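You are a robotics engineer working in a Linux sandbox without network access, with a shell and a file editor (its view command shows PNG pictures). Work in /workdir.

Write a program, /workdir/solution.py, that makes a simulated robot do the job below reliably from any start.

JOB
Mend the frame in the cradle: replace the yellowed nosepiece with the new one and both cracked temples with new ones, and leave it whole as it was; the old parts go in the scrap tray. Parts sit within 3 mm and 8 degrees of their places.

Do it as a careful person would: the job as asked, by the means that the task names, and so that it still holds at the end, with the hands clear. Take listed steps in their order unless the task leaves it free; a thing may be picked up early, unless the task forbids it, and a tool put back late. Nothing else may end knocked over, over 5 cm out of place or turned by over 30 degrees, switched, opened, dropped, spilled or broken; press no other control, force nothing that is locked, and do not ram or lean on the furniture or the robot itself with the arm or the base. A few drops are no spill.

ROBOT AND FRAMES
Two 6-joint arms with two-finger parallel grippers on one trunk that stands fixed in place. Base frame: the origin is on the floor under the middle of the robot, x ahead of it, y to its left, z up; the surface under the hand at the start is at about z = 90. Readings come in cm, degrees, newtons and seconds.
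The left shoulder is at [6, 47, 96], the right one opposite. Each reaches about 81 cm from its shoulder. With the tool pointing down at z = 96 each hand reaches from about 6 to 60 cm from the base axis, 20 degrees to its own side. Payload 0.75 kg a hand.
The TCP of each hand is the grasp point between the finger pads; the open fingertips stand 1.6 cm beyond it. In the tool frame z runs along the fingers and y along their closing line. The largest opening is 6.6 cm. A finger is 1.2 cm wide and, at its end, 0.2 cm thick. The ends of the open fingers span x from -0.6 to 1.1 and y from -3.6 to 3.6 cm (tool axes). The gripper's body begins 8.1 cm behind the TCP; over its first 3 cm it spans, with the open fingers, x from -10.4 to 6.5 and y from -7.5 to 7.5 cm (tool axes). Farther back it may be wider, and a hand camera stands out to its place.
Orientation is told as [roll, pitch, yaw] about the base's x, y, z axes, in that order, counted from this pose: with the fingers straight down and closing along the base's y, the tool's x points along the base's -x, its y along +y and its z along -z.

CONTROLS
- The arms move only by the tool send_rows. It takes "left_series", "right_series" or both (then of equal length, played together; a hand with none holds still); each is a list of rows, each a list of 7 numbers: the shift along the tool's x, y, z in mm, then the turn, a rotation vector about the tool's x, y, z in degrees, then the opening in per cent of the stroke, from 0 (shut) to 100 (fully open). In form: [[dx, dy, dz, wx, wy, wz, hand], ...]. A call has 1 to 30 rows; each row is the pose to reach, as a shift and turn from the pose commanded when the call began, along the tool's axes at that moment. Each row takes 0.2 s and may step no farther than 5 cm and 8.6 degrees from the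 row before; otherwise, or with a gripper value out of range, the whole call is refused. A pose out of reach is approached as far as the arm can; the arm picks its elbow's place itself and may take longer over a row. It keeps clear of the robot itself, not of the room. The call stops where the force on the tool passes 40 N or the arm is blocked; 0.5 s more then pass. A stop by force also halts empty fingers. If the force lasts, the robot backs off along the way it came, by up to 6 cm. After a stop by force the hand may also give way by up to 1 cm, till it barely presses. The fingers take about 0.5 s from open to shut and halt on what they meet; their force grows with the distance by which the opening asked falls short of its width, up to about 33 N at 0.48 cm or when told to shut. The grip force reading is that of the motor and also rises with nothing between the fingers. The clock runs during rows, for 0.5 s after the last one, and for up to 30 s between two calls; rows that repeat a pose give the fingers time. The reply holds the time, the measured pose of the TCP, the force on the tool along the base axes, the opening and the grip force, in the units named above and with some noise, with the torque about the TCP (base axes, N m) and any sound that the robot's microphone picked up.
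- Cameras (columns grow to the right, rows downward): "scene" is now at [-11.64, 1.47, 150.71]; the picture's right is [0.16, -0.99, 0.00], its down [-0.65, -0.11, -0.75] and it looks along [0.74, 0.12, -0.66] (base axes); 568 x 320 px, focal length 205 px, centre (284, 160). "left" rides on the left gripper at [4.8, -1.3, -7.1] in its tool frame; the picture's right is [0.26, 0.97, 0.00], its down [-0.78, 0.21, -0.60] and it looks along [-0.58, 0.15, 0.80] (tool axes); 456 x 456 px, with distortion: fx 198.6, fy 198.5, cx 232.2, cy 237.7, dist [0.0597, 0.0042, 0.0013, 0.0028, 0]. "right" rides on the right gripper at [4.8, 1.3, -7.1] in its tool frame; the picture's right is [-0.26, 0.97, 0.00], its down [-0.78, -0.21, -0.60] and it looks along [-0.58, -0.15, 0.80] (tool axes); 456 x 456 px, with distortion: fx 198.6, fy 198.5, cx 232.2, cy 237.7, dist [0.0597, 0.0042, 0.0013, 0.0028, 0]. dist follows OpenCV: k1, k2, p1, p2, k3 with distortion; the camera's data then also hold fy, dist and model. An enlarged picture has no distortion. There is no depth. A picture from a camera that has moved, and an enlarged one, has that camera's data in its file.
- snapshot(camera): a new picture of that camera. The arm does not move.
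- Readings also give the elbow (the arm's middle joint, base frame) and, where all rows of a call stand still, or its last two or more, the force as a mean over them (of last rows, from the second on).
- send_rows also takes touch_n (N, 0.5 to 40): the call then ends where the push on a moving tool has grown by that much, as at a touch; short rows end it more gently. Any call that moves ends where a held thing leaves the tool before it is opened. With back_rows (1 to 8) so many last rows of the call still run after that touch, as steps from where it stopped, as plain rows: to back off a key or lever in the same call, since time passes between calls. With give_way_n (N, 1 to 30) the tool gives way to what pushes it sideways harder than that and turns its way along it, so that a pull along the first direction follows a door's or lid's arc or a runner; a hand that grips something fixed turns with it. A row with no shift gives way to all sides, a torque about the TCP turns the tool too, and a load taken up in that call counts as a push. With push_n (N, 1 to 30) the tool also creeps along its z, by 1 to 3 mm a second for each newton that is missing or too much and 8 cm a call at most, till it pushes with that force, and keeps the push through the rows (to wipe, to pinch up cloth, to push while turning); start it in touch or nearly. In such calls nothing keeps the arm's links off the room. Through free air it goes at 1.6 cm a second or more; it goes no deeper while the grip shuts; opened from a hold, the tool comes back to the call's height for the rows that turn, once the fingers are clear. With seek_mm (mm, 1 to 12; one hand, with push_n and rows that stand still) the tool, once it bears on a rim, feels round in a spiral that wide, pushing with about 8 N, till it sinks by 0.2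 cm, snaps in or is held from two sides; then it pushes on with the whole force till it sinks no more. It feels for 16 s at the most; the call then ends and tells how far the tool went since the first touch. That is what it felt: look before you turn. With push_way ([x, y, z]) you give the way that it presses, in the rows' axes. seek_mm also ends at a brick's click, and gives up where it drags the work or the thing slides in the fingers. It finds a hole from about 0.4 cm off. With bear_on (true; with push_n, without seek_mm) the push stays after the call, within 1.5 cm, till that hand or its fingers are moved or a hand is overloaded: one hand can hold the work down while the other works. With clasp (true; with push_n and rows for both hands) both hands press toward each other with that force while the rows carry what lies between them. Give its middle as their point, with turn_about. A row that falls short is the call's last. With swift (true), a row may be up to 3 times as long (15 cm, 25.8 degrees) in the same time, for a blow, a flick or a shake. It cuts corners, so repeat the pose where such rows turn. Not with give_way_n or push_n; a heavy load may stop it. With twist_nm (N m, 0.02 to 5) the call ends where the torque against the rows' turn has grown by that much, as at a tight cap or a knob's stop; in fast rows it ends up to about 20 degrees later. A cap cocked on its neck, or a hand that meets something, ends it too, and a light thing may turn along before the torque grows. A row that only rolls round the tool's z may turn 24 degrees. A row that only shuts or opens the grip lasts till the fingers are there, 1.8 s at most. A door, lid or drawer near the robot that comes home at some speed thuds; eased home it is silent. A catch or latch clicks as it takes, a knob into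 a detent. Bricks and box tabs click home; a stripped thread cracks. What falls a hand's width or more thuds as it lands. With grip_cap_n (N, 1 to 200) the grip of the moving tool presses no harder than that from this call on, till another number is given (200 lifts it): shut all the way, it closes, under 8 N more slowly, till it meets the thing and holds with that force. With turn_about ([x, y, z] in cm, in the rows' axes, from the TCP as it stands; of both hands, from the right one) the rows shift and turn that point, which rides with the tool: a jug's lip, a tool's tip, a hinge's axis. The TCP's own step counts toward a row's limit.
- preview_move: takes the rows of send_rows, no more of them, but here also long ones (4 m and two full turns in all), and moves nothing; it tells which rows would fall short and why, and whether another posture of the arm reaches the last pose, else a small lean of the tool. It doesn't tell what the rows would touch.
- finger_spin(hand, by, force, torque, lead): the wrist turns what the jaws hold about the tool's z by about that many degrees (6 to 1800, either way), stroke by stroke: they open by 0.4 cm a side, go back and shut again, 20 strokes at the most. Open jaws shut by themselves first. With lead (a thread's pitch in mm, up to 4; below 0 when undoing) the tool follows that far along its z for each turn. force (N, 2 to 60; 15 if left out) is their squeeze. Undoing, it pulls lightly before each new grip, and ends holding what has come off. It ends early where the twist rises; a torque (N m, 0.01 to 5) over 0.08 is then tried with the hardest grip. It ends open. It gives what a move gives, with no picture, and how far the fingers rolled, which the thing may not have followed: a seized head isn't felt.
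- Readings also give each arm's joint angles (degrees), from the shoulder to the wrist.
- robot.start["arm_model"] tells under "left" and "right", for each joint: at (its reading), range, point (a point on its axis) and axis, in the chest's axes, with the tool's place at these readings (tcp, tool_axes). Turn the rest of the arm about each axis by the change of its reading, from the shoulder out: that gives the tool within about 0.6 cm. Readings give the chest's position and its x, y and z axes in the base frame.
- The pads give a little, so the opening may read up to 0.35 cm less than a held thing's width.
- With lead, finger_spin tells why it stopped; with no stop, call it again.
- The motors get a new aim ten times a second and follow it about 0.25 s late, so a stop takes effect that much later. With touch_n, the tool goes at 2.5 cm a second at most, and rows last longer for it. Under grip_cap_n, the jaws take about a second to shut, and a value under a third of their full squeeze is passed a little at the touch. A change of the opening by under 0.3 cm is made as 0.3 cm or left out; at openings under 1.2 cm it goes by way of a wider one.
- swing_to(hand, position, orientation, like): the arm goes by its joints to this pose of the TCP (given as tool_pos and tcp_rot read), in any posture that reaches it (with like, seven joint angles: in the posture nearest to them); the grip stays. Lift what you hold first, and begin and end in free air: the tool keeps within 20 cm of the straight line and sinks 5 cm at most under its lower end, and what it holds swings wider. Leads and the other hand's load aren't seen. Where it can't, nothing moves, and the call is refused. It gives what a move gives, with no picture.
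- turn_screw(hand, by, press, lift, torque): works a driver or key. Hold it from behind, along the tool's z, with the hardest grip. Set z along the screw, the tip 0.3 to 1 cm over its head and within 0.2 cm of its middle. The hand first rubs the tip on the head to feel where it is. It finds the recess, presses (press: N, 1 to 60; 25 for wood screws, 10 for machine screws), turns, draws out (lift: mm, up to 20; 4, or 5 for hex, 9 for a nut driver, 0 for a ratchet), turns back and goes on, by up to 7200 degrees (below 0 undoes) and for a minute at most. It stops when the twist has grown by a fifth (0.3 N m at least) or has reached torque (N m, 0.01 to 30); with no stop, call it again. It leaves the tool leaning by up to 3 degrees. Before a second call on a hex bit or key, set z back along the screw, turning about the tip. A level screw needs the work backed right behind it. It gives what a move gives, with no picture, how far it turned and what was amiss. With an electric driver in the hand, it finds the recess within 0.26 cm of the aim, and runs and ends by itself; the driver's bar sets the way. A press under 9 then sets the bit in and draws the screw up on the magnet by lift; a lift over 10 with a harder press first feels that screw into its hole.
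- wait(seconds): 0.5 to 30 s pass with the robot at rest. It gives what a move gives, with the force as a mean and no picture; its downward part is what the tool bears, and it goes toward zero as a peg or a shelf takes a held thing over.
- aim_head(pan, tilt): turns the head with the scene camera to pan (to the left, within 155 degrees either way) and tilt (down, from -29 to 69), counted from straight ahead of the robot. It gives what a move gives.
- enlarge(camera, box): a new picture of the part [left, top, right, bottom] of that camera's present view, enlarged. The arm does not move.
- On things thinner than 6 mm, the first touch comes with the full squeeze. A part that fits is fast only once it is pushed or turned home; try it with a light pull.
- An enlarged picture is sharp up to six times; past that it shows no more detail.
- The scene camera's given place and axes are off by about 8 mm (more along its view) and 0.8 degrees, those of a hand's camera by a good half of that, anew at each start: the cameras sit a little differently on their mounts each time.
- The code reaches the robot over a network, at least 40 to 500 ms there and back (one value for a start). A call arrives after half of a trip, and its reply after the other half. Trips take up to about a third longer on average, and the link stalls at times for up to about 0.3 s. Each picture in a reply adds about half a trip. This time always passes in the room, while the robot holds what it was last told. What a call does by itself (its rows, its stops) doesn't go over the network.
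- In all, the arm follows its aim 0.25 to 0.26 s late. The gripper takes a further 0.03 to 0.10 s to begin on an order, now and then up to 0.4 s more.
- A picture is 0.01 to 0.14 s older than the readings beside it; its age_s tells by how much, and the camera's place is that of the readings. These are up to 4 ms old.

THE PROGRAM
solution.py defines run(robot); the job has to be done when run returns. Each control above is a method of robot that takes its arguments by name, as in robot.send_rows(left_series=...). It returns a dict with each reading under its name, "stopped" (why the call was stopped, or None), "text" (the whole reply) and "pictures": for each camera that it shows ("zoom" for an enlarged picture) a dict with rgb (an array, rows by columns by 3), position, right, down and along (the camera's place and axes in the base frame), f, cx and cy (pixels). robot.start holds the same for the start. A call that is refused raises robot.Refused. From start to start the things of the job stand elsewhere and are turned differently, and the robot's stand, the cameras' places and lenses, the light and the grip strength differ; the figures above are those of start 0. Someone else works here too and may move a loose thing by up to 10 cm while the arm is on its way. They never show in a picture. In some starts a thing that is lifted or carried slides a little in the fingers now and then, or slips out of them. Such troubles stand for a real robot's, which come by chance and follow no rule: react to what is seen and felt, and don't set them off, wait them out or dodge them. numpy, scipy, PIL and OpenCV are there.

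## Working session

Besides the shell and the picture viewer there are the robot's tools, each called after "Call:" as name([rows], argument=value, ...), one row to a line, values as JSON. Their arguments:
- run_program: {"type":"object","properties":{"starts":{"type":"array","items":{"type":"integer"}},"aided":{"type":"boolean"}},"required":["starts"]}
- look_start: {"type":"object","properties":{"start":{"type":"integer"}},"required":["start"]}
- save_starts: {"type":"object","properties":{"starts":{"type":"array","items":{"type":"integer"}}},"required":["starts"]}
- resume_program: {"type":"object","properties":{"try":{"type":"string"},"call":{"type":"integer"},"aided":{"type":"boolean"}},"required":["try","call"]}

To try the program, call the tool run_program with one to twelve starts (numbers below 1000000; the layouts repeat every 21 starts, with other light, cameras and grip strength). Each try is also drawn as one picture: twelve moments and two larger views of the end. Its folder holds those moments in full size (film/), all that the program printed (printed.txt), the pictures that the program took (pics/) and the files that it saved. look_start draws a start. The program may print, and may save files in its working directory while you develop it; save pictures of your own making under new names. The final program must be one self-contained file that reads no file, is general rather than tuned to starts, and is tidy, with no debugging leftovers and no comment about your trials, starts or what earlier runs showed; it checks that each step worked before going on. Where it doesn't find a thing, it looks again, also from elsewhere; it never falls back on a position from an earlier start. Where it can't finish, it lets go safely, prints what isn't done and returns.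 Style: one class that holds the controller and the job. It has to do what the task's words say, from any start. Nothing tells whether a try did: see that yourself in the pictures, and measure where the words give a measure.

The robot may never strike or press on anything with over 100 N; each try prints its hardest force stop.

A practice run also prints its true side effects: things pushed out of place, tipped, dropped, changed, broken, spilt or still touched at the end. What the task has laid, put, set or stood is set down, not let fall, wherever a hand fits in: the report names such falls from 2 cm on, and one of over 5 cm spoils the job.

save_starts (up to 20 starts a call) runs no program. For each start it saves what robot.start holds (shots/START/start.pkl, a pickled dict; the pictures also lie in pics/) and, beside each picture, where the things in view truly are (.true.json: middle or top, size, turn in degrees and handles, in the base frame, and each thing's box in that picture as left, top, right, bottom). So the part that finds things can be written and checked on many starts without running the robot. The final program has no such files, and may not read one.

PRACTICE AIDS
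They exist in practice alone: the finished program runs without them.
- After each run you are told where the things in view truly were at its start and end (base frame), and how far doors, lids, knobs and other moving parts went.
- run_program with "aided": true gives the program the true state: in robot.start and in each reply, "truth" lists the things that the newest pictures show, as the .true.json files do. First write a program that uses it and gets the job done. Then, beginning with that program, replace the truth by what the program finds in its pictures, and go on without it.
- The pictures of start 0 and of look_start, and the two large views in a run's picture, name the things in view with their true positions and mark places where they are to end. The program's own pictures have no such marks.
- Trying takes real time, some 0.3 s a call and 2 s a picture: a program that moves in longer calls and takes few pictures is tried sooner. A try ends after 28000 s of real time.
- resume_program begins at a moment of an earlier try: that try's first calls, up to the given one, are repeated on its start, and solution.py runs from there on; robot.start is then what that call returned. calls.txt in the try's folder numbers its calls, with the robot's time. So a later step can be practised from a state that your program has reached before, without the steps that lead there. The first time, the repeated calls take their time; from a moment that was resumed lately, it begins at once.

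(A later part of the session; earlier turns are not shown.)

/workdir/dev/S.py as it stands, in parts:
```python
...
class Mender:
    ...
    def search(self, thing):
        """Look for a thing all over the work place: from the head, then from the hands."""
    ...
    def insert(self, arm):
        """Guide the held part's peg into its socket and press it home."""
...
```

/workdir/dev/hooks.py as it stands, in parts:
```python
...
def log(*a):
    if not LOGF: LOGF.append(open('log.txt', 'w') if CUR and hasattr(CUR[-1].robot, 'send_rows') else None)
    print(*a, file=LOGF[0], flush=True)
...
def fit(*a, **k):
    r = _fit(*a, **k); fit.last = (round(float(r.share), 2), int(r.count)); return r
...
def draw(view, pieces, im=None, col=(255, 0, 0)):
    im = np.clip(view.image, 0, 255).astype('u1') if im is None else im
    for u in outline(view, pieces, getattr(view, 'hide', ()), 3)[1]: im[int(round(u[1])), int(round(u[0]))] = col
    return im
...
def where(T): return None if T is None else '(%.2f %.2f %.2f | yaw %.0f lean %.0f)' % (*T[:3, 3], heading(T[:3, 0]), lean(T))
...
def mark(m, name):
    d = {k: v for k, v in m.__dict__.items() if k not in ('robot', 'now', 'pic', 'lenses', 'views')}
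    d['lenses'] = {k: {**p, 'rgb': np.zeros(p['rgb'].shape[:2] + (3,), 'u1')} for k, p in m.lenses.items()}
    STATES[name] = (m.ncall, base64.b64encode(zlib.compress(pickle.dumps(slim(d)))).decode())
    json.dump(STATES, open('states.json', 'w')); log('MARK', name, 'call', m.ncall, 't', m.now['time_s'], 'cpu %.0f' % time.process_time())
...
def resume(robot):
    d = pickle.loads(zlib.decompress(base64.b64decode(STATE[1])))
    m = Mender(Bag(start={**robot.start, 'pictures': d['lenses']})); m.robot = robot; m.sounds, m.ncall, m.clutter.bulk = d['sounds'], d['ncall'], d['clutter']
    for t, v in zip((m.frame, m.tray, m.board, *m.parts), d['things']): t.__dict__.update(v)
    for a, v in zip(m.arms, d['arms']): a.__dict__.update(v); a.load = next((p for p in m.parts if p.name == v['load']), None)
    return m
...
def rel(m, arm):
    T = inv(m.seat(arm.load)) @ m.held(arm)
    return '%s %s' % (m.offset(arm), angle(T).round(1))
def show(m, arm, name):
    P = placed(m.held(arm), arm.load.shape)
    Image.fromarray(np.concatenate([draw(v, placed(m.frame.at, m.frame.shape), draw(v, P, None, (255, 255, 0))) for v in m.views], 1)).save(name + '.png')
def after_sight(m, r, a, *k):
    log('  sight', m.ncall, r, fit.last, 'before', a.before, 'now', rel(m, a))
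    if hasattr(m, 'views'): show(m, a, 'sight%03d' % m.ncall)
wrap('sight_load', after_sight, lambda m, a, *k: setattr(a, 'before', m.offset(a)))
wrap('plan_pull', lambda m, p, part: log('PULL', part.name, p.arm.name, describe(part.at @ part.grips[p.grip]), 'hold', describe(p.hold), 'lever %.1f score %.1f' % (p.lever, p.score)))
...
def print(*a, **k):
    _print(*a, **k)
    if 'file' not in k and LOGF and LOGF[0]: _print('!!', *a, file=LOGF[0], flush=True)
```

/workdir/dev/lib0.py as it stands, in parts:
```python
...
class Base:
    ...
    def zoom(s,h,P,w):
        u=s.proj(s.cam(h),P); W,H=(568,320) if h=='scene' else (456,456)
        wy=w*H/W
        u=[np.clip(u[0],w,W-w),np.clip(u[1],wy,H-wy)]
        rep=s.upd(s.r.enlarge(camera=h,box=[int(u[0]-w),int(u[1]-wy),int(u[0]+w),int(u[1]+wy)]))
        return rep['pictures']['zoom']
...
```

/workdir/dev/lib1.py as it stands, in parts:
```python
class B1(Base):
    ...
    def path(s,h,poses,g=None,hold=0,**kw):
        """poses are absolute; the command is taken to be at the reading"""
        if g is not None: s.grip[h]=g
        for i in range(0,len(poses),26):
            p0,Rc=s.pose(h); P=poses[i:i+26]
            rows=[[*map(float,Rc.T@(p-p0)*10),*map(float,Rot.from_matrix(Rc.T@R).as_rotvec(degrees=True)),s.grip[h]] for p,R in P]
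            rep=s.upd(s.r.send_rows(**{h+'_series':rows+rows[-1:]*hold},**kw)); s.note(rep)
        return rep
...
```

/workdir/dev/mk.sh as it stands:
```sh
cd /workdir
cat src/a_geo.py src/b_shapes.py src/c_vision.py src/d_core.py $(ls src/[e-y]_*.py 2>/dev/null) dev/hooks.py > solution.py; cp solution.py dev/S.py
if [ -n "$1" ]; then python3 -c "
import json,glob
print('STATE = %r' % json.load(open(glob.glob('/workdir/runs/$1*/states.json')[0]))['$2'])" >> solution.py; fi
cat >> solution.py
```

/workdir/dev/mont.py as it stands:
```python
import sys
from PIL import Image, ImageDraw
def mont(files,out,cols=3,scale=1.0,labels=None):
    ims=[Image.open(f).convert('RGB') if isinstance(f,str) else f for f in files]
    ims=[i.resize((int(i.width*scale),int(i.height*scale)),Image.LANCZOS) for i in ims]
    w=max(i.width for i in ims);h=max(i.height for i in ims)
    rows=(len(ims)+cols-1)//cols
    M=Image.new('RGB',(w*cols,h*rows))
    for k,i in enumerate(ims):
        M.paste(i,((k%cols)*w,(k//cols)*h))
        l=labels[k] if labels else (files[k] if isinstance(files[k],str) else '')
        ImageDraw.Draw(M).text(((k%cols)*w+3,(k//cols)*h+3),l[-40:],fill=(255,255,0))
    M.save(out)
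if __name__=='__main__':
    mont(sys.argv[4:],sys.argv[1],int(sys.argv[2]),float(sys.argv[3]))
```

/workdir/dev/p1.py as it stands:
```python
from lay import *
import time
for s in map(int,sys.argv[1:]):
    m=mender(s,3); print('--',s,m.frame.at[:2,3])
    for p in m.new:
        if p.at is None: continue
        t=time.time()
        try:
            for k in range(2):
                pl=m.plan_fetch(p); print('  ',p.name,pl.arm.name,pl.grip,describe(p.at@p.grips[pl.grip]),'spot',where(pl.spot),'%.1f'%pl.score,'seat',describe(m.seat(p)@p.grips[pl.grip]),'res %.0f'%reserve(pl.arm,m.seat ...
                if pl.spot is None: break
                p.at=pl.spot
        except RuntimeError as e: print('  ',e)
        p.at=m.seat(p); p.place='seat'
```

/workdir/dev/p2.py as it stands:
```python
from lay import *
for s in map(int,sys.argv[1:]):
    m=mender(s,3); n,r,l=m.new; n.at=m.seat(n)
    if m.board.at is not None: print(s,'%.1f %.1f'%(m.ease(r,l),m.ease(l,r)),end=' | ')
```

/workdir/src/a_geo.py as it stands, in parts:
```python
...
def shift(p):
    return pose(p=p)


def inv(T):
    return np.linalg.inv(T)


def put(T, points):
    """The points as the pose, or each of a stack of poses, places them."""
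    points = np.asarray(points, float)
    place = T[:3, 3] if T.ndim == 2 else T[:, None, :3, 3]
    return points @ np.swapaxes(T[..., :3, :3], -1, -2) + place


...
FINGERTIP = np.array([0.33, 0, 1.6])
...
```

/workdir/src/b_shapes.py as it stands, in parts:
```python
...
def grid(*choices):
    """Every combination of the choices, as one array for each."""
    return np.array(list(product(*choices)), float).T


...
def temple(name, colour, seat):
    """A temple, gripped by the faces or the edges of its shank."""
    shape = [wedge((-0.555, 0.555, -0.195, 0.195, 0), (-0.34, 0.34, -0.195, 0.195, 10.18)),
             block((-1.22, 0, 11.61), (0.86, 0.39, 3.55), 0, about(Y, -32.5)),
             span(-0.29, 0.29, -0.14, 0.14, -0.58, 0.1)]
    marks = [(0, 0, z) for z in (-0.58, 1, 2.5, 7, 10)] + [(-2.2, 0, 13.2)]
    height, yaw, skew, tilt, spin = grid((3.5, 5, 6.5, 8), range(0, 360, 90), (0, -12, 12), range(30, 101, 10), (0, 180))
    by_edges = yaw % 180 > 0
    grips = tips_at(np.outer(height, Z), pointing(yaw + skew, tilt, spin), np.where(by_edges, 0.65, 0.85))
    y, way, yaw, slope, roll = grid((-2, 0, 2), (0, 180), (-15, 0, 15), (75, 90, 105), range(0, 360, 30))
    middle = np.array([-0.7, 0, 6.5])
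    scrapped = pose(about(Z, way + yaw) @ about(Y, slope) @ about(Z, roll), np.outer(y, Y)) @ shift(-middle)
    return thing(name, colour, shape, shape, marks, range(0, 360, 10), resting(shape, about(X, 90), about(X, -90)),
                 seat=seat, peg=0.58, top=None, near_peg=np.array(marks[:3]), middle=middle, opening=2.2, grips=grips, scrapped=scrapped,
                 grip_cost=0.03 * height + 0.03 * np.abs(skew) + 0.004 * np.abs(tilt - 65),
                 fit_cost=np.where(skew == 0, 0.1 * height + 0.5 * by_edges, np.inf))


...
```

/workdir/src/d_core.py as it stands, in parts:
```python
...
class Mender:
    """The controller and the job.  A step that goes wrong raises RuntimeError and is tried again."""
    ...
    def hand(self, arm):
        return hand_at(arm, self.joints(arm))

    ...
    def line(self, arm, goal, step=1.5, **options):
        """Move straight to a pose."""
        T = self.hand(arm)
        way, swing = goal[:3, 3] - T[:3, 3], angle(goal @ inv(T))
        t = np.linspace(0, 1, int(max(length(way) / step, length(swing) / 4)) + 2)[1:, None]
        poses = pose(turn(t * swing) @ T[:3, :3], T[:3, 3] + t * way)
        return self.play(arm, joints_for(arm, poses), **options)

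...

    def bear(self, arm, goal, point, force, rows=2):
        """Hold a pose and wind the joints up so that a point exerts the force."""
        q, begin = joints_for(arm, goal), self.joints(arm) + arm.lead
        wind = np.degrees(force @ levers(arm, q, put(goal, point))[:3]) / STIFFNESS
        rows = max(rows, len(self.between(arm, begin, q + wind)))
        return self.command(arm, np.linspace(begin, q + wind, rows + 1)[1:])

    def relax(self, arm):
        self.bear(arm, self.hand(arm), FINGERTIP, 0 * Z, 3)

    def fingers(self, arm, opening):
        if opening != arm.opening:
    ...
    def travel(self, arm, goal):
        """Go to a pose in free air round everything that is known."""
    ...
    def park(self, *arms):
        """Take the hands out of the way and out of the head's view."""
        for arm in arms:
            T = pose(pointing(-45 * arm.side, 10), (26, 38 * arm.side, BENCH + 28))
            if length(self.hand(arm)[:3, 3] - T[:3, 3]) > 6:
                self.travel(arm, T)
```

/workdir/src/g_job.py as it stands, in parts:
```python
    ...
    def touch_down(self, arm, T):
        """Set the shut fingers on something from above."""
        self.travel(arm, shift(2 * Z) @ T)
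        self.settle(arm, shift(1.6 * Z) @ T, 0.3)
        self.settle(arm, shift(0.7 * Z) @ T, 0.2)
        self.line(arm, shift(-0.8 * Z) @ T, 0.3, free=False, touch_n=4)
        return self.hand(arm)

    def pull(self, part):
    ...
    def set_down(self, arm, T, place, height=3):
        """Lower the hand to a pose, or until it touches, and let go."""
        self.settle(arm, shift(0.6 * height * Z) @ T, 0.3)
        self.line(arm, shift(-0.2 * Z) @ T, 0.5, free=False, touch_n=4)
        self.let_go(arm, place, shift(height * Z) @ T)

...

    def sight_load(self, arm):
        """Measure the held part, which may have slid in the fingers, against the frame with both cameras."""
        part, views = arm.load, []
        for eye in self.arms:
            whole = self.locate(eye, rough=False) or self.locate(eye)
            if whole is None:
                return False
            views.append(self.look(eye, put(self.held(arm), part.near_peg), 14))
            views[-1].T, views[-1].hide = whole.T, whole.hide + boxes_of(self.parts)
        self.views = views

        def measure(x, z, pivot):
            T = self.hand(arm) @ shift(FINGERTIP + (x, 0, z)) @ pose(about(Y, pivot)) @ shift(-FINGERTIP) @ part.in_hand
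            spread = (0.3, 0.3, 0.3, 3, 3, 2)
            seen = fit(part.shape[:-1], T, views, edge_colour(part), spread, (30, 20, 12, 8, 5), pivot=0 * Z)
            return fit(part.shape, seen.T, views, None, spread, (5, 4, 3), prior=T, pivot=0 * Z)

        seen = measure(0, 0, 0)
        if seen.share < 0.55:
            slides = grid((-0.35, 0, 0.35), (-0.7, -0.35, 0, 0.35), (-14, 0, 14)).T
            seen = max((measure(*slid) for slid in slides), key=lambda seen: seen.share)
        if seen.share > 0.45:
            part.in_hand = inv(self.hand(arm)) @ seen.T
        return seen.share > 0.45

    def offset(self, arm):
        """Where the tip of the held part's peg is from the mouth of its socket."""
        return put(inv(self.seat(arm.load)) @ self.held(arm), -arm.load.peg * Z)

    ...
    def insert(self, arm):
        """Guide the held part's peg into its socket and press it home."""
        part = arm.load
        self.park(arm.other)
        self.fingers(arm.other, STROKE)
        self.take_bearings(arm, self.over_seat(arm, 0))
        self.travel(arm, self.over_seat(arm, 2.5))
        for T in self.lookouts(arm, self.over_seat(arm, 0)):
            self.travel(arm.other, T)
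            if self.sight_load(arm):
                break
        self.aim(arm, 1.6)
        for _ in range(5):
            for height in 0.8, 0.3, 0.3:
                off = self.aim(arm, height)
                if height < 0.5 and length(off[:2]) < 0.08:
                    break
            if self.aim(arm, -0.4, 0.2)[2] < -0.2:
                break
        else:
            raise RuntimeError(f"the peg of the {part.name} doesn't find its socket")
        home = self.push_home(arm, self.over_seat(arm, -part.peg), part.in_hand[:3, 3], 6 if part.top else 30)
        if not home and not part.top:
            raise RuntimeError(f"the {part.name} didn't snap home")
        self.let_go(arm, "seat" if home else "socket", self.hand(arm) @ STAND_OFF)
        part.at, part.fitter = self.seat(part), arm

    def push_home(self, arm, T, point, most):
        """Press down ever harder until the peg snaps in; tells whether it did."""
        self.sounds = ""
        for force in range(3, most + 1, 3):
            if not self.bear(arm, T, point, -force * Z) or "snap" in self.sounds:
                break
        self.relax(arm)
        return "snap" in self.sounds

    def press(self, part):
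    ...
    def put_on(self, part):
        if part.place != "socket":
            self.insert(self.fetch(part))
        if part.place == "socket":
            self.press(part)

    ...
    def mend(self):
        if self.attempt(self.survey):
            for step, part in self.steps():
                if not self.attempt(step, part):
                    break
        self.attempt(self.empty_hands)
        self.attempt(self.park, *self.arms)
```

Call:
resume_program(try="023_start0", call=152)

```text
start 0: the program ran to its end; ended at 427 s after 96 calls; force stops 1, the hardest at 66 N; side effects: mend right is still touched; picture: runs/024_start0/film.png
truly, at the start (base frame, cm): glasses front middle [40.0, -1.0, 91.8], turned -90.0 degrees; new nosepiece middle [49.3, -25.4, 90.6], turned 81.0 degrees; new temple middle [39.6, -15.2, 97.9], turned -103.0 degrees; new temple middle [38.5, -19.9, 97.9], turned -103.0 degrees; cracked temple middle [39.9, 5.4, 98.9], turned -90.0 degrees; cracked temple middle [39.9, -7.3, 98.9], turned -90.0 degrees; scrap tray top [39.5, 17.5, 90.4], turned -90.0 degrees; spares board middle [35.6, -16.8, 91.7], turned -103.0 degrees; scrap tray middle [39.5, 17.5, 91.7], turned -90.0 degrees; blue round glasses left temple middle [55.4, -14.5, 92.9], turned to 0.0 degrees (shut 85.0, open 0.0); optical screwdriver middle [54.7, 17.4, 90.5], turned -84.0 degrees; glasses middle [62.0, -22.0, 92.5], turned 0.0 degrees; job tray middle [62.0, -14.0, 92.1], turned 0.0 degrees; right bench top drawer middle [41.6, -2.0, 77.3], slid to -0.0 (shut 0.0, open 29.0); black glasses case lid middle [57.0, 36.0, 94.6], turned to -0.0 degrees (shut 0.0, open 105.0); blue round glasses right temple middle [68.6,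 -14.5, 92.9], turned to 0.0 degrees (shut 85.0, open 0.0)
truly, at the end (base frame, cm): glasses front middle [40.0, -1.1, 91.8], turned -90.0 degrees; new temple middle [39.6, -15.0, 97.9], turned -102.0 degrees; new temple middle [39.6, -7.3, 101.3], turned -90.0 degrees; cracked temple middle [39.9, 17.9, 90.6], turned -121.0 degrees; cracked temple middle [39.4, 17.5, 91.1], turned -115.0 degrees; scrap tray top [39.5, 17.5, 90.4], turned -90.0 degrees; spares board middle [35.7, -16.6, 91.7], turned -102.0 degrees; blue round glasses left temple middle [55.4, -14.5, 92.9], turned to 0.0 degrees (shut 85.0, open 0.0); scrap tray middle [39.5, 17.5, 91.7], turned -90.0 degrees; right bench top drawer middle [41.6, -2.0, 77.3], slid to -0.0 (shut 0.0, open 29.0); optical screwdriver middle [54.7, 17.4, 90.5], turned -84.0 degrees; job tray middle [62.0, -14.0, 92.1], turned 0.0 degrees; nose pad pliers middle [64.7, 8.1, 90.5], turned 80.0 degrees; nose pad pliers arm middle [66.7, 7.4, 90.5], turned to -0.0 degrees (shut 0.0, open 25.0); glasses middle [62.0, -22.0, 92.5], turned 0.0 degrees; blue round glasses right temple middle [68.6, -14.5, 92.9], turned to 0.0 degrees (shut 85.0, open 0.0)
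truly, parts that move: blue round glasses left temple turns from 85 (shut) to 0 (open) degrees: 0 at the start, 0 to 0 on the way, 0 at the end; right bench top drawer slides from 0 (shut) to 290 (open) mm: -0 at the start, -0 to -0 on the way, -0 at the end; black glasses case lid turns from 0 (shut) to 105 (open) degrees: -0 at the start, -0 to -0 on the way, -0 at the end; blue round glasses right temple turns from 85 (shut) to 0 (open) degrees: 0 at the start, 0 to 0 on the way, 0 at the end; right bench third drawer slides from 0 (shut) to 290 (open) mm: 0 at the start, 0 to 0 on the way, 0 at the end; nose pad pliers arm turns from 0 (shut) to 25 (open) degrees: -0 at the start, -0 to -0 on the way, -0 at the end; frame warmer mode dial turns from 0 (shut) to 100 (open) degrees: 0 at the start, 0 to 0 on the way, 0 at the end
Traceback (most recent call last):
  File "solution.py", line 1552, in run
    try: test(robot)
         ~~~~^^^^^^^
  File "solution.py", line 1595, in test
    for p in m.new: m.put_on(p)
                    ~~~~~~~~^^^
  File "solution.py", line 1436, in put_on
    self.insert(self.fetch(part))
    ~~~~~~~~~~~^^^^^^^^^^^^^^^^^^
  File "solution.py", line 1561, in g
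    r = f(self, *a, **k)
  File "solution.py", line 1387, in insert
    self.aim(arm, 1.6)
    ~~~~~~~~^^^^^^^^^^
  File "solution.py", line 1373, in aim
    raise RuntimeError(f"the {arm.load.name} isn't seen well in the hand")
RuntimeError: the new right temple isn't seen well in the hand
```

```bash
cd /workdir/runs/024_start0; cut -c1-150 log.txt | grep -v 'locate.*True' ; ls *.png; python3 ../../dev/mont.py /workdir/dev/m.png 2 0.75 $(ls sight*.png | tail -4)
```

```text
  travel 154 right (41.1 -1.0 95.9 | -3 9 177)
  travel 156 right (41.6 -1.0 95.5 | -3 9 177)
  travel 157 left (39.1 10.8 99.1 | -80 60 -0)
  sight 161 True (0.4, 128) before [ 0.16 -0.05  2.34] now [ 0.05 -0.19  2.41] [ 0.7 15.3 -2.3]
  sight 166 True (0.3, 102) before [-0.17 -0.1   1.52] now [ 0.15 -0.05  1.45] [ -0.7 -15.4  -0.1]
  sight 171 True (0.62, 224) before [ 0.12 -0.02  0.89] now [0.   0.11 1.03] [-0.3 -0.4  0.7]
  sight 176 True (0.64, 238) before [-0.23  0.17  0.32] now [-0.16  0.07  0.15] [ 0.2  0.4 -0.1]
  sight 181 True (0.64, 235) before [ 0.05 -0.12  0.24] now [ 0.06 -0.05  0.45] [ 0.2 -0.3 -0.3]
  sight 186 True (0.58, 217) before [ 0.02  0.04 -0.29] now [ 0.01  0.04 -0.33] [ 1.5 -0.  -0.2]
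    bear 187 right -3 [ 0.   -0.05  0.16] [-8.6, -12.3, -1.6]
    bear 188 right -6 [ 0.06 -0.02  0.13] [-7.1, -10.4, 3.5]
    bear 189 right 0 [ 0.01 -0.07  0.13] [-5.1, -7.5, -2.1]
  let go 190 new nosepiece socket (42.26 -0.97 92.56 | yaw -0 lean 1) low 92.05
MARK insert191 call 191 t 346.9 cpu 6
  travel 192 right (42.6 -0.9 96.1 | -12 8 166)
  travel 195 right (42.6 -0.9 95.6 | -12 8 166)
   >> 200 stopped in row 3 (right hand): the force on the tool changed by as much as was asked; the commanded pose now lies on the row's line, as far 
    bear 201 right -3 [-0.1  -0.09 -0.02] [-4.9, -8.4, -0.9]
    bear 202 right -6 [-0.2  -0.17 -0.65] [-7.7, -11.3, -1.3]
    bear 203 right -9 [-0.11 -0.06 -0.7 ] [5.2, 10.4, 10.7]
    bear 204 right -12 [-0.12 -0.06 -0.7 ] [5.2, 9.6, 12.7]
    bear 205 right -15 [-0.13 -0.09 -0.71] [-6.3, -9.3, 9.6]
    bear 206 right -18 [-0.13 -0.09 -0.72] [-4.9, -6.2, 14.9]
    bear 207 right -21 [-0.18 -0.07 -0.75] [-5.2, -7.7, 17.2]
   >> 208 heard: snap
    bear 208 right -24 [-0.15 -0.11 -0.8 ] [-5.9, -10.2, 19.2]
    bear 209 right 0 [-0.02 -0.    0.03] [6.8, 11.5, 4.6]
MARK press210 call 210 t 369.5 cpu 6
  travel 211 left (26.0 38.0 116.4 | -45 10 0)
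  travel 212 right (26.0 -38.0 116.4 | 45 10 -0)
  note 213 spares board True 0.78 123 (36.71 -16.91 90.00 | yaw -14 lean 2)
FETCH new right temple right 199 (41.1 -20.4 96.3 | -14 61 180) spot None score 2.3
  travel 215 right (33.2 -11.6 101.5 | -60 30 180)
  note 216 spares board True 0.94 191 (37.19 -16.63 89.95 | yaw -13 lean 1)
FETCH new right temple right 199 (41.6 -20.2 96.2 | -13 61 -179) spot None score 2.3
  travel 217 right (38.7 -19.5 97.9 | -13 61 -179)
  note 218 new right temple True 0.85 203 (40.96 -19.67 91.69 | yaw -13 lean 1)
  gripped 224 0.31 [0.13 0.02 0.5 ]
MARK pick225 call 225 t 402.1 cpu 7
  travel 226 right (31.5 -7.1 104.4 | -0 61 -180)
  travel 228 right (42.9 -7.2 100.7 | -0 61 -180)
  travel 229 left (45.4 1.7 98.7 | -125 60 35)
  locate 232 right False (0.14, 21) [0. 0. 0.]
  locate 233 right False (0.44, 16) [0. 0. 0.]
  sight 233 False (0.44, 16) before [0.02 0.07 2.54] now [0.02 0.07 2.54] [ 0.3 -0.   0. ]
  travel 234 left (43.6 2.4 98.7 | -110 60 35)
  locate 237 right False (0.14, 19) [0. 0. 0.]
  locate 238 right False (0.51, 18) [0. 0. 0.]
  sight 238 False (0.51, 18) before [0.04 0.1  2.56] now [0.04 0.1  2.56] [ 0.3 -0.  -0.1]
  travel 239 left (43.1 -1.3 97.5 | -125 60 35)
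  locate 242 right False (0.15, 20) [0. 0. 0.]
  locate 243 right False (0.38, 13) [0. 0. 0.]
  sight 243 False (0.38, 13) before [0.08 0.11 2.56] now [0.08 0.11 2.56] [ 0.3 -0.1 -0.1]
  locate 247 right False (0.2, 27) [0. 0. 0.]
  locate 248 right False (0.34, 10) [0. 0. 0.]
  sight 248 False (0.34, 10) before [-0.12 -0.06  1.65] now [-0.12 -0.06  1.65] [0.  0.4 0.2]
!! Traceback (most recent call last):
  File "solution.py", line 1552, in run
    try: test(robot)
         ~~~~^^^^^^^
  File "solution.py", line 1595, in test
    for p in m.new: m.put_on(p)
                    ~~~~~~~~^^^
  File "solution.py", line 1436, in put_on
    self.insert(self.fetch(part))
    ~~~~~~~~~~~^^^^^^^^^^^^^^^^^^
  File "solution.py", line 1561, in g
    r = f(self, *a, **k)
  File "solution.py", line 1387, in insert
    self.aim(arm, 1.6)
    ~~~~~~~~^^^^^^^^^^
  File "solution.py", line 1373, in aim
    raise RuntimeError(f"the {arm.load.name} isn't seen well in the hand")
RuntimeError: the new right temple isn't seen well in the hand

MARK end call 248 t 425.1 cpu 11
film.png
sight161.png
sight166.png
sight171.png
sight176.png
sight181.png
sight186.png
sight233.png
sight238.png
sight243.png
sight248.png
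```

View /workdir/dev/m.png

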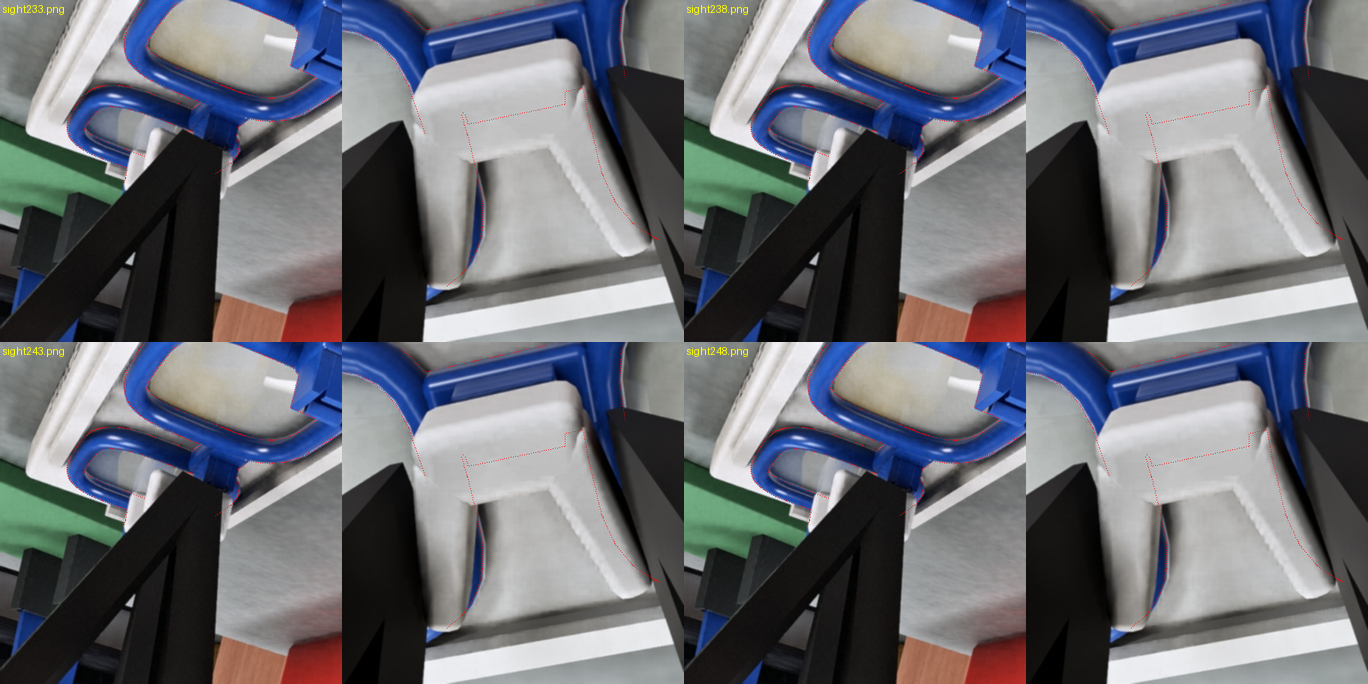

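```bash
cd /workdir/runs/024_start0; python3 ../../dev/mont.py /workdir/dev/m.png 4 0.7 $(ls pics/*zoom.png | tail -4) sight161.png sight166.png; python3 - <<'E'
import sys; sys.path.insert(0,'/workdir/dev')
from mont import mont
from PIL import Image
import glob
f=sorted(glob.glob('pics/*zoom.png'))[-4:]
ims=[Image.open(x) for x in f]
for n in ('sight161.png','sight166.png'):
    i=Image.open(n); ims+=[i.crop((0,0,456,456)),i.crop((456,0,912,456))]
mont(ims,'/workdir/dev/m.png',4,0.75,['']*8)
E
```

```text
(no output)
```

View /workdir/dev/m.png

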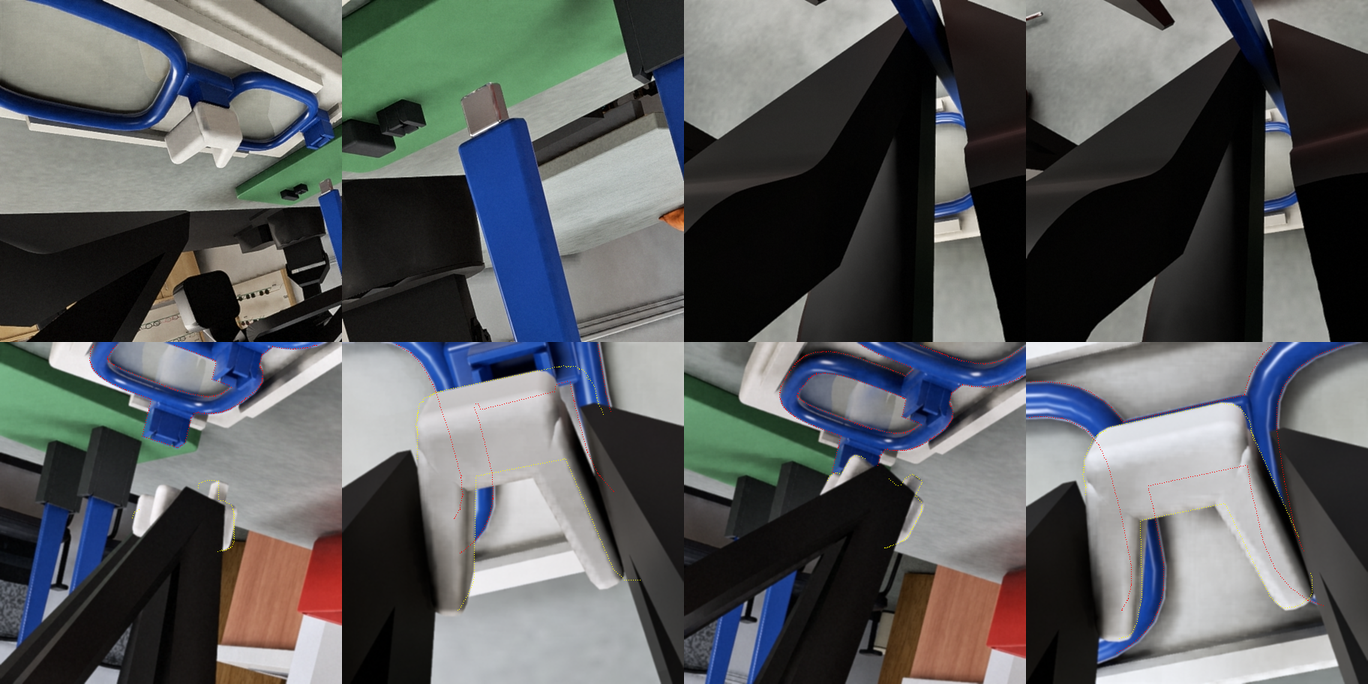

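```bash
cd /workdir
python3 - <<'E'
s=open('src/b_shapes.py').read()
s=s.replace('np.where(skew == 0, 0.1 * height','np.where((skew == 0) & (spin == 0), 0.1 * height')
s=s.replace('grid((3.5, 5, 6.5, 8), range(0, 360, 90), (0, -12, 12), range(30, 101, 10), (0, 180))','grid((3.5, 4.5, 6, 8), range(0, 360, 90), (0, -12, 12), range(30, 96, 8), (0, 180))')
open('src/b_shapes.py','w').write(s)
s=open('src/g_job.py').read()
s=s.replace('''        if seen.share < 0.55:
            slides = grid((-0.35, 0, 0.35), (-0.7, -0.35, 0, 0.35), (-14, 0, 14)).T
            seen = max((measure(*slid) for slid in slides), key=lambda seen: seen.share)
        if seen.share > 0.45:
            part.in_hand = inv(self.hand(arm)) @ seen.T
        return seen.share > 0.45
''','''        if seen.share < 0.48:
            slides = grid((-0.35, 0, 0.35), (-0.7, -0.35, 0, 0.35), (-14, 0, 14)).T
            fits = [measure(*slid) for slid in slides]
            seen = fits[np.argmax([seen.count for seen in fits] * (1 - np.abs(slides) @ (0.1, 0.1, 0.007)))]
        if seen.share > 0.42:
            part.in_hand = inv(self.hand(arm)) @ seen.T
        return seen.share > 0.42
''')
s=s.replace('''        self.line(arm, shift(-0.8 * Z) @ T, 0.3, free=False, touch_n=4)
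        return self.hand(arm)
''','''        self.descend(arm, T, 0.6)
        return self.hand(arm)
''')
s=s.replace('''        self.line(arm, shift(-0.2 * Z) @ T, 0.5, free=False, touch_n=4)
''','''        self.descend(arm, T, 0.2)
''')
open('src/g_job.py','w').write(s)
s=open('src/d_core.py').read()
s=s.replace('''    def bear(self''','''    def descend(self, arm, T, beyond):
        """Go down to a pose or a touch; the joints' friction alone can pass for a light one."""
        for touch in 4, 8:
            if put(self.hand(arm), FINGERTIP)[2] > put(T, FINGERTIP)[2] + 0.25:
                self.line(arm, shift(-beyond * Z) @ T, 0.4, free=False, touch_n=touch)

    def bear(self''')
open('src/d_core.py','w').write(s)
s=open('dev/hooks.py').read()
s=s.replace("""    log('  sight', m.ncall, r, fit.last, 'before', a.before, 'now', rel(m, a))
    if hasattr(m, 'views'): show(m, a, 'sight%03d' % m.ncall)""","""    log('  sight', m.ncall, r, '%.2f %d' % (m.seen.share, m.seen.count) if m.views else None, 'before', a.before, 'now', rel(m, a))
    if m.views: show(m, a, 'sight%03d' % m.ncall)""")
s=s.replace("lambda m, a, *k: setattr(a, 'before', m.offset(a)))","lambda m, a, *k: (setattr(a, 'before', m.offset(a)), setattr(m, 'views', None)))")
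s=s.replace("'lenses', 'views')","'lenses', 'views', 'seen')")
s=s.replace("im[int(round(u[1])), int(round(u[0]))] = col","im[int(u[1]):int(u[1]) + 2, int(u[0]):int(u[0]) + 2] = col")
open('dev/hooks.py','w').write(s)
s=open('src/g_job.py').read()
s=s.replace("        self.views = views\n","")
s=s.replace("        if seen.share > 0.42:\n","        self.views, self.seen = views, seen  #DEV\n        if seen.share > 0.42:\n")
open('src/g_job.py','w').write(s)
s=open('dev/p1.py').read()
s=s.replace("except RuntimeError as e","except AttributeError as e")
open('dev/p1.py','w').write(s)
E
bash dev/mk.sh 024 press210 <<'E'
def test(robot):
    m=resume(robot); nose,right,left=m.new
    for p in m.new[1:]: m.put_on(p)
    m.park(*m.arms)
E
cd dev; python3 p1.py 0 2 6 7 8 12 13 19 | grep -v nosep | cut -c1-170; python3 p2.py $(seq 0 19)
```

```text
-- 0 [40. -1.]
   new right temple right 648 (39.9 -20.2 98.9 | -13 30 -0) spot None 1.3 seat (41.2 -7.3 99.7 | 0 30 0) res 44 0s
   new left temple right 222 (41.2 -15.6 95.6 | -13 54 -0) spot None 2.2 seat (41.5 5.3 96.5 | 0 54 0) res 20 0s
-- 2 [40. 19.]
   new right temple left 222 (46.9 -2.0 95.6 | 8 54 0) spot None 2.3 seat (41.5 12.7 96.5 | 0 54 0) res 40 0s
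   new left temple left 220 (46.1 2.8 95.5 | 8 46 -0) spot None 2.2 seat (41.4 25.4 96.4 | 0 46 0) res 28 0s
-- 6 [45. 19.]
   new right temple left 6 (46.4 0.7 94.6 | 6 54 0) spot None 1.9 seat (46.5 12.7 95.5 | 0 54 0) res 35 0s
   new left temple left 220 (45.8 5.4 95.5 | 6 46 0) spot None 2.2 seat (46.4 25.4 96.4 | 0 46 0) res 24 0s
-- 7 [40. 19.]
   new right temple left 220 (40.1 -1.8 95.5 | 0 46 0) spot None 2.2 seat (41.4 12.7 96.4 | 0 46 0) res 40 0s
   new left temple left 220 (40.1 3.0 95.5 | 0 46 0) spot None 2.2 seat (41.4 25.4 96.4 | 0 46 0) res 28 0s
-- 8 [40.  9.]
   new right temple right 220 (44.7 -12.1 95.5 | 11 46 -0) spot None 1.7 seat (41.4 2.7 96.4 | 0 46 0) res 26 0s
   'types.SimpleNamespace' object has no attribute 'arm'
-- 12 [45. -6.]
   new right temple right 220 (48.1 -27.1 95.5 | 12 46 -0) spot None 1.4 seat (46.4 -12.3 96.4 | 0 46 0) res 38 0s
   new left temple right 220 (47.1 -22.4 95.5 | 12 46 -0) spot None 2.8 seat (46.4 0.3 96.4 | 0 46 0) res 26 0s
-- 13 [40. -1.]
   new right temple right 220 (47.6 -18.2 95.5 | 20 46 -0) spot None 1.5 seat (41.4 -7.3 96.4 | 0 46 0) res 45 0s
   new left temple right 4 (46.0 -13.7 94.5 | 20 46 -0) spot None 2.0 seat (41.4 5.3 95.4 | 0 46 0) res 18 0s
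-- 19 [40.  9.]
   new right temple right 220 (41.1 -15.1 95.5 | -8 46 0) spot None 1.7 seat (41.4 2.7 96.4 | 0 46 0) res 26 0s
   'types.SimpleNamespace' object has no attribute 'arm'
0 1.3 2.3 | 1 1.7 2.7 | 2 2.2 2.7 | 3 1.7 2.3 | 4 0.7 2.7 | 5 1.7 2.3 | 6 1.9 2.7 | 7 2.2 2.7 | 8 -inf 2.7 | 9 1.7 2.7 | 10 1.7 2.5 | 11 1.5 2.3 | 12 1.4 2.3 | 13 1.5 2.7 | 15 1.3 2.7 | 16 1.3 2.7 | 18 1.2 2.7 | 19 -inf 2.7 | 
```

Call:
resume_program(try="024_start0", call=210)

```text
start 0: the program ran to its end; ended at 530 s after 121 calls; force stops 0; side effects: none; picture: runs/025_start0/film.png
truly, at the start (base frame, cm): glasses front middle [40.0, -1.0, 91.8], turned -90.0 degrees; new nosepiece middle [49.3, -25.4, 90.6], turned 81.0 degrees; new temple middle [39.6, -15.2, 97.9], turned -103.0 degrees; new temple middle [38.5, -19.9, 97.9], turned -103.0 degrees; cracked temple middle [39.9, 5.4, 98.9], turned -90.0 degrees; cracked temple middle [39.9, -7.3, 98.9], turned -90.0 degrees; scrap tray top [39.5, 17.5, 90.4], turned -90.0 degrees; spares board middle [35.6, -16.8, 91.7], turned -103.0 degrees; scrap tray middle [39.5, 17.5, 91.7], turned -90.0 degrees; blue round glasses left temple middle [55.4, -14.5, 92.9], turned to 0.0 degrees (shut 85.0, open 0.0); optical screwdriver middle [54.7, 17.4, 90.5], turned -84.0 degrees; glasses middle [62.0, -22.0, 92.5], turned 0.0 degrees; job tray middle [62.0, -14.0, 92.1], turned 0.0 degrees; right bench top drawer middle [41.6, -2.0, 77.3], slid to -0.0 (shut 0.0, open 29.0); black glasses case lid middle [57.0, 36.0, 94.6], turned to -0.0 degrees (shut 0.0, open 105.0); blue round glasses right temple middle [68.6, -14.5, 92.9], turned to 0.0 degrees (shut 85.0, open 0.0)
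truly, at the end (base frame, cm): glasses front middle [40.0, -1.0, 91.8], turned -91.0 degrees; new temple middle [40.0, 5.4, 98.9], turned -92.0 degrees; new temple middle [39.8, -7.3, 98.9], turned -91.0 degrees; yellowed nosepiece middle [40.0, 17.5, 91.5], turned 85.0 degrees; cracked temple middle [39.9, 17.9, 90.6], turned -121.0 degrees; cracked temple middle [39.4, 17.5, 91.1], turned -115.0 degrees; scrap tray top [39.5, 17.5, 90.4], turned -90.0 degrees; spares board middle [35.5, -17.0, 91.7], turned -105.0 degrees; scrap tray middle [39.5, 17.5, 91.7], turned -90.0 degrees; black glasses case lid middle [57.0, 36.0, 94.6], turned to -0.0 degrees (shut 0.0, open 105.0); glasses case middle [57.0, 36.0, 91.4], turned -90.0 degrees; glasses middle [54.0, 57.4, 92.1], turned -84.0 degrees
truly, parts that move: blue round glasses left temple turns from 85 (shut) to 0 (open) degrees: 0 at the start, 0 to 0 on the way, 0 at the end; right bench top drawer slides from 0 (shut) to 290 (open) mm: -0 at the start, -0 to -0 on the way, -0 at the end; black glasses case lid turns from 0 (shut) to 105 (open) degrees: -0 at the start, -0 to -0 on the way, -0 at the end; blue round glasses right temple turns from 85 (shut) to 0 (open) degrees: 0 at the start, 0 to 0 on the way, 0 at the end; right bench third drawer slides from 0 (shut) to 290 (open) mm: 0 at the start, 0 to 0 on the way, 0 at the end; nose pad pliers arm turns from 0 (shut) to 25 (open) degrees: -0 at the start, -0 to -0 on the way, -0 at the end
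```

```bash
cd /workdir/runs/025_start0; cut -c1-150 log.txt | grep -v 'travel' ; python3 ../../dev/mont.py /workdir/dev/m.png 2 0.75 $(ls sight*.png | sed -n '1p;4p') $(ls sight*.png | tail -2)
```

```text
  note 213 spares board True 0.77 122 (36.71 -16.91 90.00 | yaw -14 lean 2)
FETCH new right temple right 648 (40.7 -20.3 99.0 | -14 31 -1) spot None score 1.3
  note 216 spares board True 0.94 193 (37.20 -16.62 89.93 | yaw -13 lean 1)
FETCH new right temple right 432 (41.3 -20.1 96.8 | -12 31 1) spot None score 1.3
  note 218 new right temple True 0.59 133 (41.38 -20.41 91.64 | yaw -16 lean 1)
  gripped 221 0.31 [-0.04 -0.07 -0.1 ]
MARK pick222 call 222 t 402.8 cpu 2
  locate 224 right True (0.84, 320) [ 0.04  0.26 -0.09]
  locate 227 left True (0.76, 324) [ 0.15 -0.07  0.11]
  locate 229 right True (0.91, 271) [ 0.04 -0.03  0.03]
  sight 230 True 0.52 214 before [ 0.14 -0.06  2.19] now [-0.29 -0.31  2.23] [-0.7 -1.   2. ]
  locate 232 left True (0.81, 349) [ 0.   -0.01  0.02]
  locate 234 right True (0.93, 383) [-0.02  0.02  0.04]
  sight 235 True 0.78 334 before [-0.09  0.01  1.76] now [-0.35  0.11  1.82] [-0.1  0.5 -1.2]
  locate 237 left True (0.81, 351) [-0.    0.    0.01]
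  locate 239 right True (0.91, 258) [ 0.01  0.01 -0.01]
  sight 240 True 0.76 320 before [0.03 0.06 0.77] now [ 0.05 -0.02  0.79] [0.3 0.1 0.2]
  locate 242 left True (0.8, 347) [-0.01 -0.02  0.02]
  locate 244 right True (0.92, 261) [ 0.04 -0.04  0.02]
  sight 245 True 0.74 314 before [ 0.13 -0.01  0.35] now [0.12 0.05 0.28] [ 0.1 -0.1 -0.5]
  locate 247 left True (0.79, 336) [0.   0.   0.01]
  locate 249 right True (0.92, 266) [-0.   -0.02  0.  ]
  sight 250 True 0.75 307 before [-0.01  0.    0.32] now [-0.07  0.01  0.38] [-0.1 -0.1 -0.1]
  locate 252 left True (0.77, 325) [-0.05 -0.02  0.04]
  locate 254 right True (0.93, 297) [ 0.01 -0.04  0.01]
  sight 255 True 0.69 286 before [-0.19  0.08 -0.45] now [-0.04 -0.   -0.42] [-0.2  0.2  0.9]
    bear 256 right -3 [0.03 0.1  0.15] [3.3, 6.1, 6.4]
    bear 257 right -6 [0.06 0.11 0.15] [3.0, 4.5, 8.1]
    bear 258 right -9 [ 0.03 -0.01  0.16] [-2.6, -5.0, 6.1]
   >> 259 heard: snap
    bear 259 right -12 [0.07 0.06 0.01] [3.2, 4.7, 15.9]
    bear 260 right 0 [0.03 0.05 0.02] [4.2, 6.1, 2.4]
  let go 261 new right temple seat (42.25 -7.11 92.53 | yaw -0 lean 1) low 91.94
MARK insert262 call 262 t 440.8 cpu 6
  note 265 spares board True 0.78 128 (36.73 -17.03 90.00 | yaw -15 lean 1)
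FETCH new left temple right 4 (42.2 -16.0 94.6 | -15 47 -0) spot None score 1.9
  note 267 spares board True 0.97 212 (37.46 -16.72 89.84 | yaw -14 lean 0)
FETCH new left temple right 6 (43.1 -15.7 94.4 | -14 54 -0) spot None score 1.7
  note 269 new left temple True 0.77 174 (42.52 -15.60 91.49 | yaw -15 lean 0)
  gripped 274 0.31 [-0.05 -0.05  0.15]
MARK pick275 call 275 t 470.9 cpu 7
  locate 277 right True (0.91, 375) [ 0.02 -0.02 -0.08]
  locate 280 left True (0.76, 423) [-0.06  0.01  0.04]
  locate 282 right True (0.92, 278) [0.03 0.01 0.04]
  sight 283 True 0.74 285 before [0.38 0.13 2.59] now [-0.25  0.06  2.86] [0.6 0.2 1.2]
  locate 285 left True (0.76, 415) [ 0.01  0.01 -0.01]
  locate 287 right True (0.91, 358) [-0.02 -0.01  0.04]
  sight 288 True 0.70 262 before [-0.15 -0.12  1.72] now [-0.11 -0.16  1.74] [ 0.2 -0.3  0.2]
  locate 290 left True (0.73, 385) [ 0.   -0.01 -0.01]
  locate 292 right True (0.85, 415) [-0.01  0.    0.03]
  sight 293 True 0.78 298 before [-0.05 -0.09  0.65] now [-0.03 -0.06  0.63] [-0.5 -0.6 -0. ]
  locate 295 left True (0.74, 375) [-0.01 -0.   -0.01]
  locate 297 right True (0.85, 422) [ 0.01 -0.04  0.  ]
  sight 298 True 0.76 300 before [-0.05  0.12  0.31] now [-0.08  0.1   0.24] [0.1 0.1 0.1]
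  locate 300 left True (0.73, 373) [ 0.  0. -0.]
  locate 302 right True (0.85, 430) [0.   0.04 0.02]
  sight 303 True 0.78 300 before [-0.18  0.03  0.03] now [-0.16 -0.    0.18] [ 0.1  0.7 -0.1]
  locate 305 left True (0.73, 366) [-0.    0.06 -0.01]
  locate 307 right True (0.85, 426) [-0.01  0.04  0.01]
  sight 308 True 0.70 277 before [ 0.08 -0.1  -0.14] now [ 0.03 -0.01 -0.19] [0.2 0.1 0.1]
  locate 310 left True (0.74, 383) [-0.    0.04  0.01]
  locate 312 right True (0.84, 387) [-0.02  0.04 -0.03]
  sight 313 True 0.75 289 before [ 0.05 -0.12  0.44] now [ 0.04 -0.07  0.42] [-0.5 -0.2  0.3]
  locate 315 left True (0.74, 394) [-0.    0.02 -0.01]
  locate 317 right True (0.83, 385) [-0.01  0.01  0.  ]
  sight 318 True 0.77 294 before [-0.04 -0.01  0.42] now [-0.01  0.05  0.42] [ 0.3 -0.1 -0.1]
  locate 320 left True (0.76, 375) [-0.01  0.01  0.02]
  locate 322 right True (0.84, 419) [-0.   -0.01  0.03]
  sight 323 True 0.63 237 before [ 0.02  0.08 -0.46] now [-0.01  0.01 -0.39] [-0.1  0.8  0.2]
    bear 324 right -3 [0.02 0.04 0.19] [2.4, 6.6, 4.7]
    bear 325 right -6 [0.01 0.05 0.18] [-0.1, -3.8, 3.9]
   >> 326 heard: snap
    bear 326 right -9 [0.02 0.   0.08] [-1.4, -7.0, 5.9]
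    bear 327 right 0 [-0.06 -0.05  0.33] [-3.6, -12.3, -1.1]
  let go 328 new left temple seat (42.17 5.45 92.90 | yaw -1 lean 1) low 92.31
MARK insert329 call 329 t 518.0 cpu 13
MARK end call 331 t 530.3 cpu 14
```

View /workdir/dev/m.png

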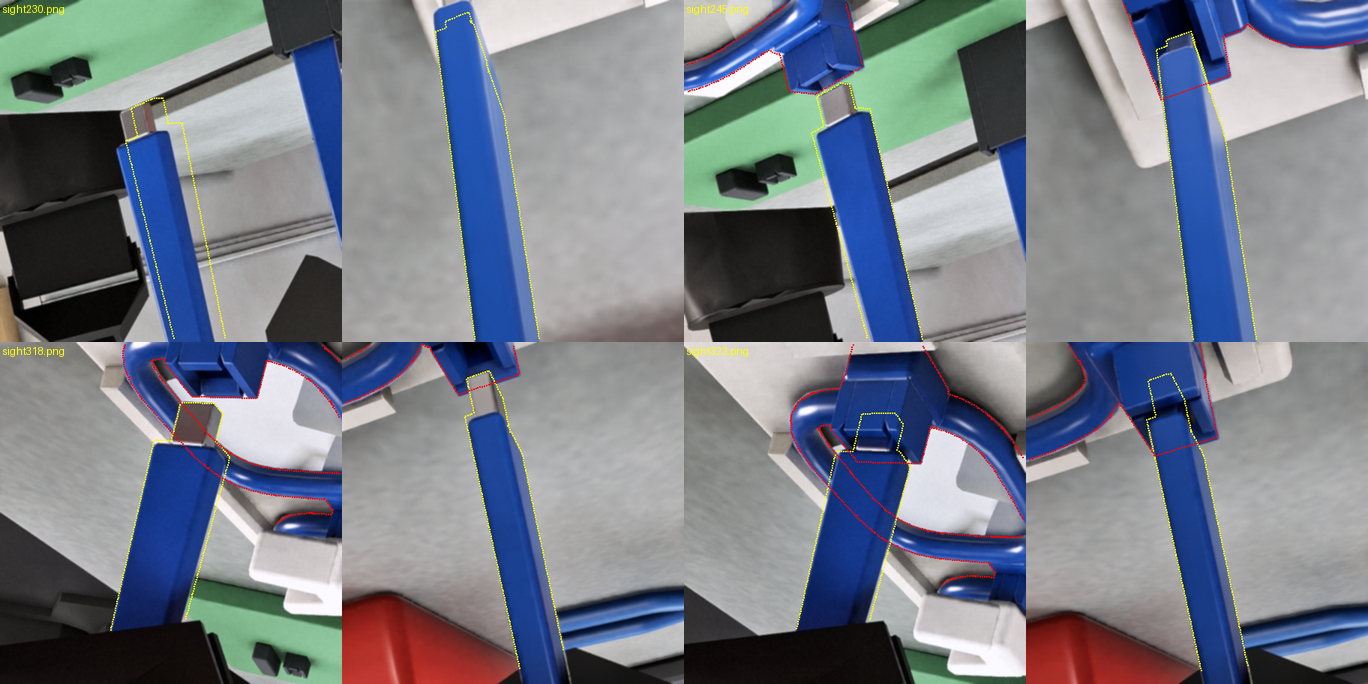

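```bash
cd /workdir
python3 - <<'E'
s=open('src/g_job.py').read()
s=s.replace("def sight_load(self, arm):","def sight_load(self, arm, enough=0.48):").replace("if seen.share < 0.48:","if seen.share < enough:")
s=s.replace('''            self.travel(arm.other, T)
            if self.sight_load(arm):''','''            self.travel(arm.other, T)
            if self.sight_load(arm, 0.7):''')
s=s.replace('''                break
        self.relax(arm)
        return "snap"''','''                break
        self.bear(arm, self.hand(arm), point, -3 * Z, 3)
        return "snap"''')
s=s.replace("            self.relax(arm)\n","            self.bear(arm, self.hand(arm), FINGERTIP, 0 * Z, 3)\n")
open('src/g_job.py','w').write(s)
s=open('src/d_core.py').read()
s=s.replace('''    def relax(self, arm):
        self.bear(arm, self.hand(arm), FINGERTIP, 0 * Z, 3)

''','')
open('src/d_core.py','w').write(s)
E
cat > dev/rep.py <<'E'
import sys,glob,re
for r in sys.argv[1:]:
  for d in sorted(glob.glob(f'/workdir/runs/{int(r):03d}*')):
    try: L=open(d+'/log.txt').read().split('\n')
    except: print(d,'no log'); continue
    out=[];n=0;f=None;lastf={}
    for i,l in enumerate(L):
        w=l.split()
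        if not w: continue
        if w[0]=='PULL': out.append('|pull:%s,lv%s'%(l.split('(')[0].split()[-1][0],re.search(r'lever (\S+)',l)[1]))
        if w[0]=='sight': n+=1
        if w[0]=='gripped': out.append('g'+w[2])
        if 'heard' in l:
            nxt=next((x.split() for x in L[i+1:i+4] if x.split()[:1]==['bear']),None)
            out.append(l.split('heard: ')[1].replace(' ','')+('@%s'%nxt[3] if nxt and nxt[1]==w[1] else '#'+w[1]))
        if 'stopped' in l and 'changed by as much' not in l: out.append('[STOP#%s %s]'%(w[1],l.split('): ')[-1][:48].replace('the force on the tool passed its limit at','')))
        if w[0]=='!!': out.append('[!! '+l[3:70]+']')
        if w[0]=='MARK':
            k=re.sub(r'\d','',w[1])
            if k=='insert': out.append('ins(%d)#%s'%(n,w[3])); n=0
            if k=='lay_aside': out.append('aside')
            if k=='pick': out.append('|pick#'+w[3])
            if k=='end': out.append('END %s calls cpu %s'%(w[3],w[-1]))
        if w[0]=='note' and 'False' in l: out.append('(no %s#%s)'%(l.split(' False')[0].split()[-1],w[1]))
        if w[0]=='let' and ' tray ' in l: out.append('drop%.1f'%(float(w[-1])-90.4))
    print(d.split('/')[-1],' '.join(out))
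E
bash dev/mk.sh <<'E'
def test(robot):
    Mender(robot).mend()
E
```

```text
(no output)
```

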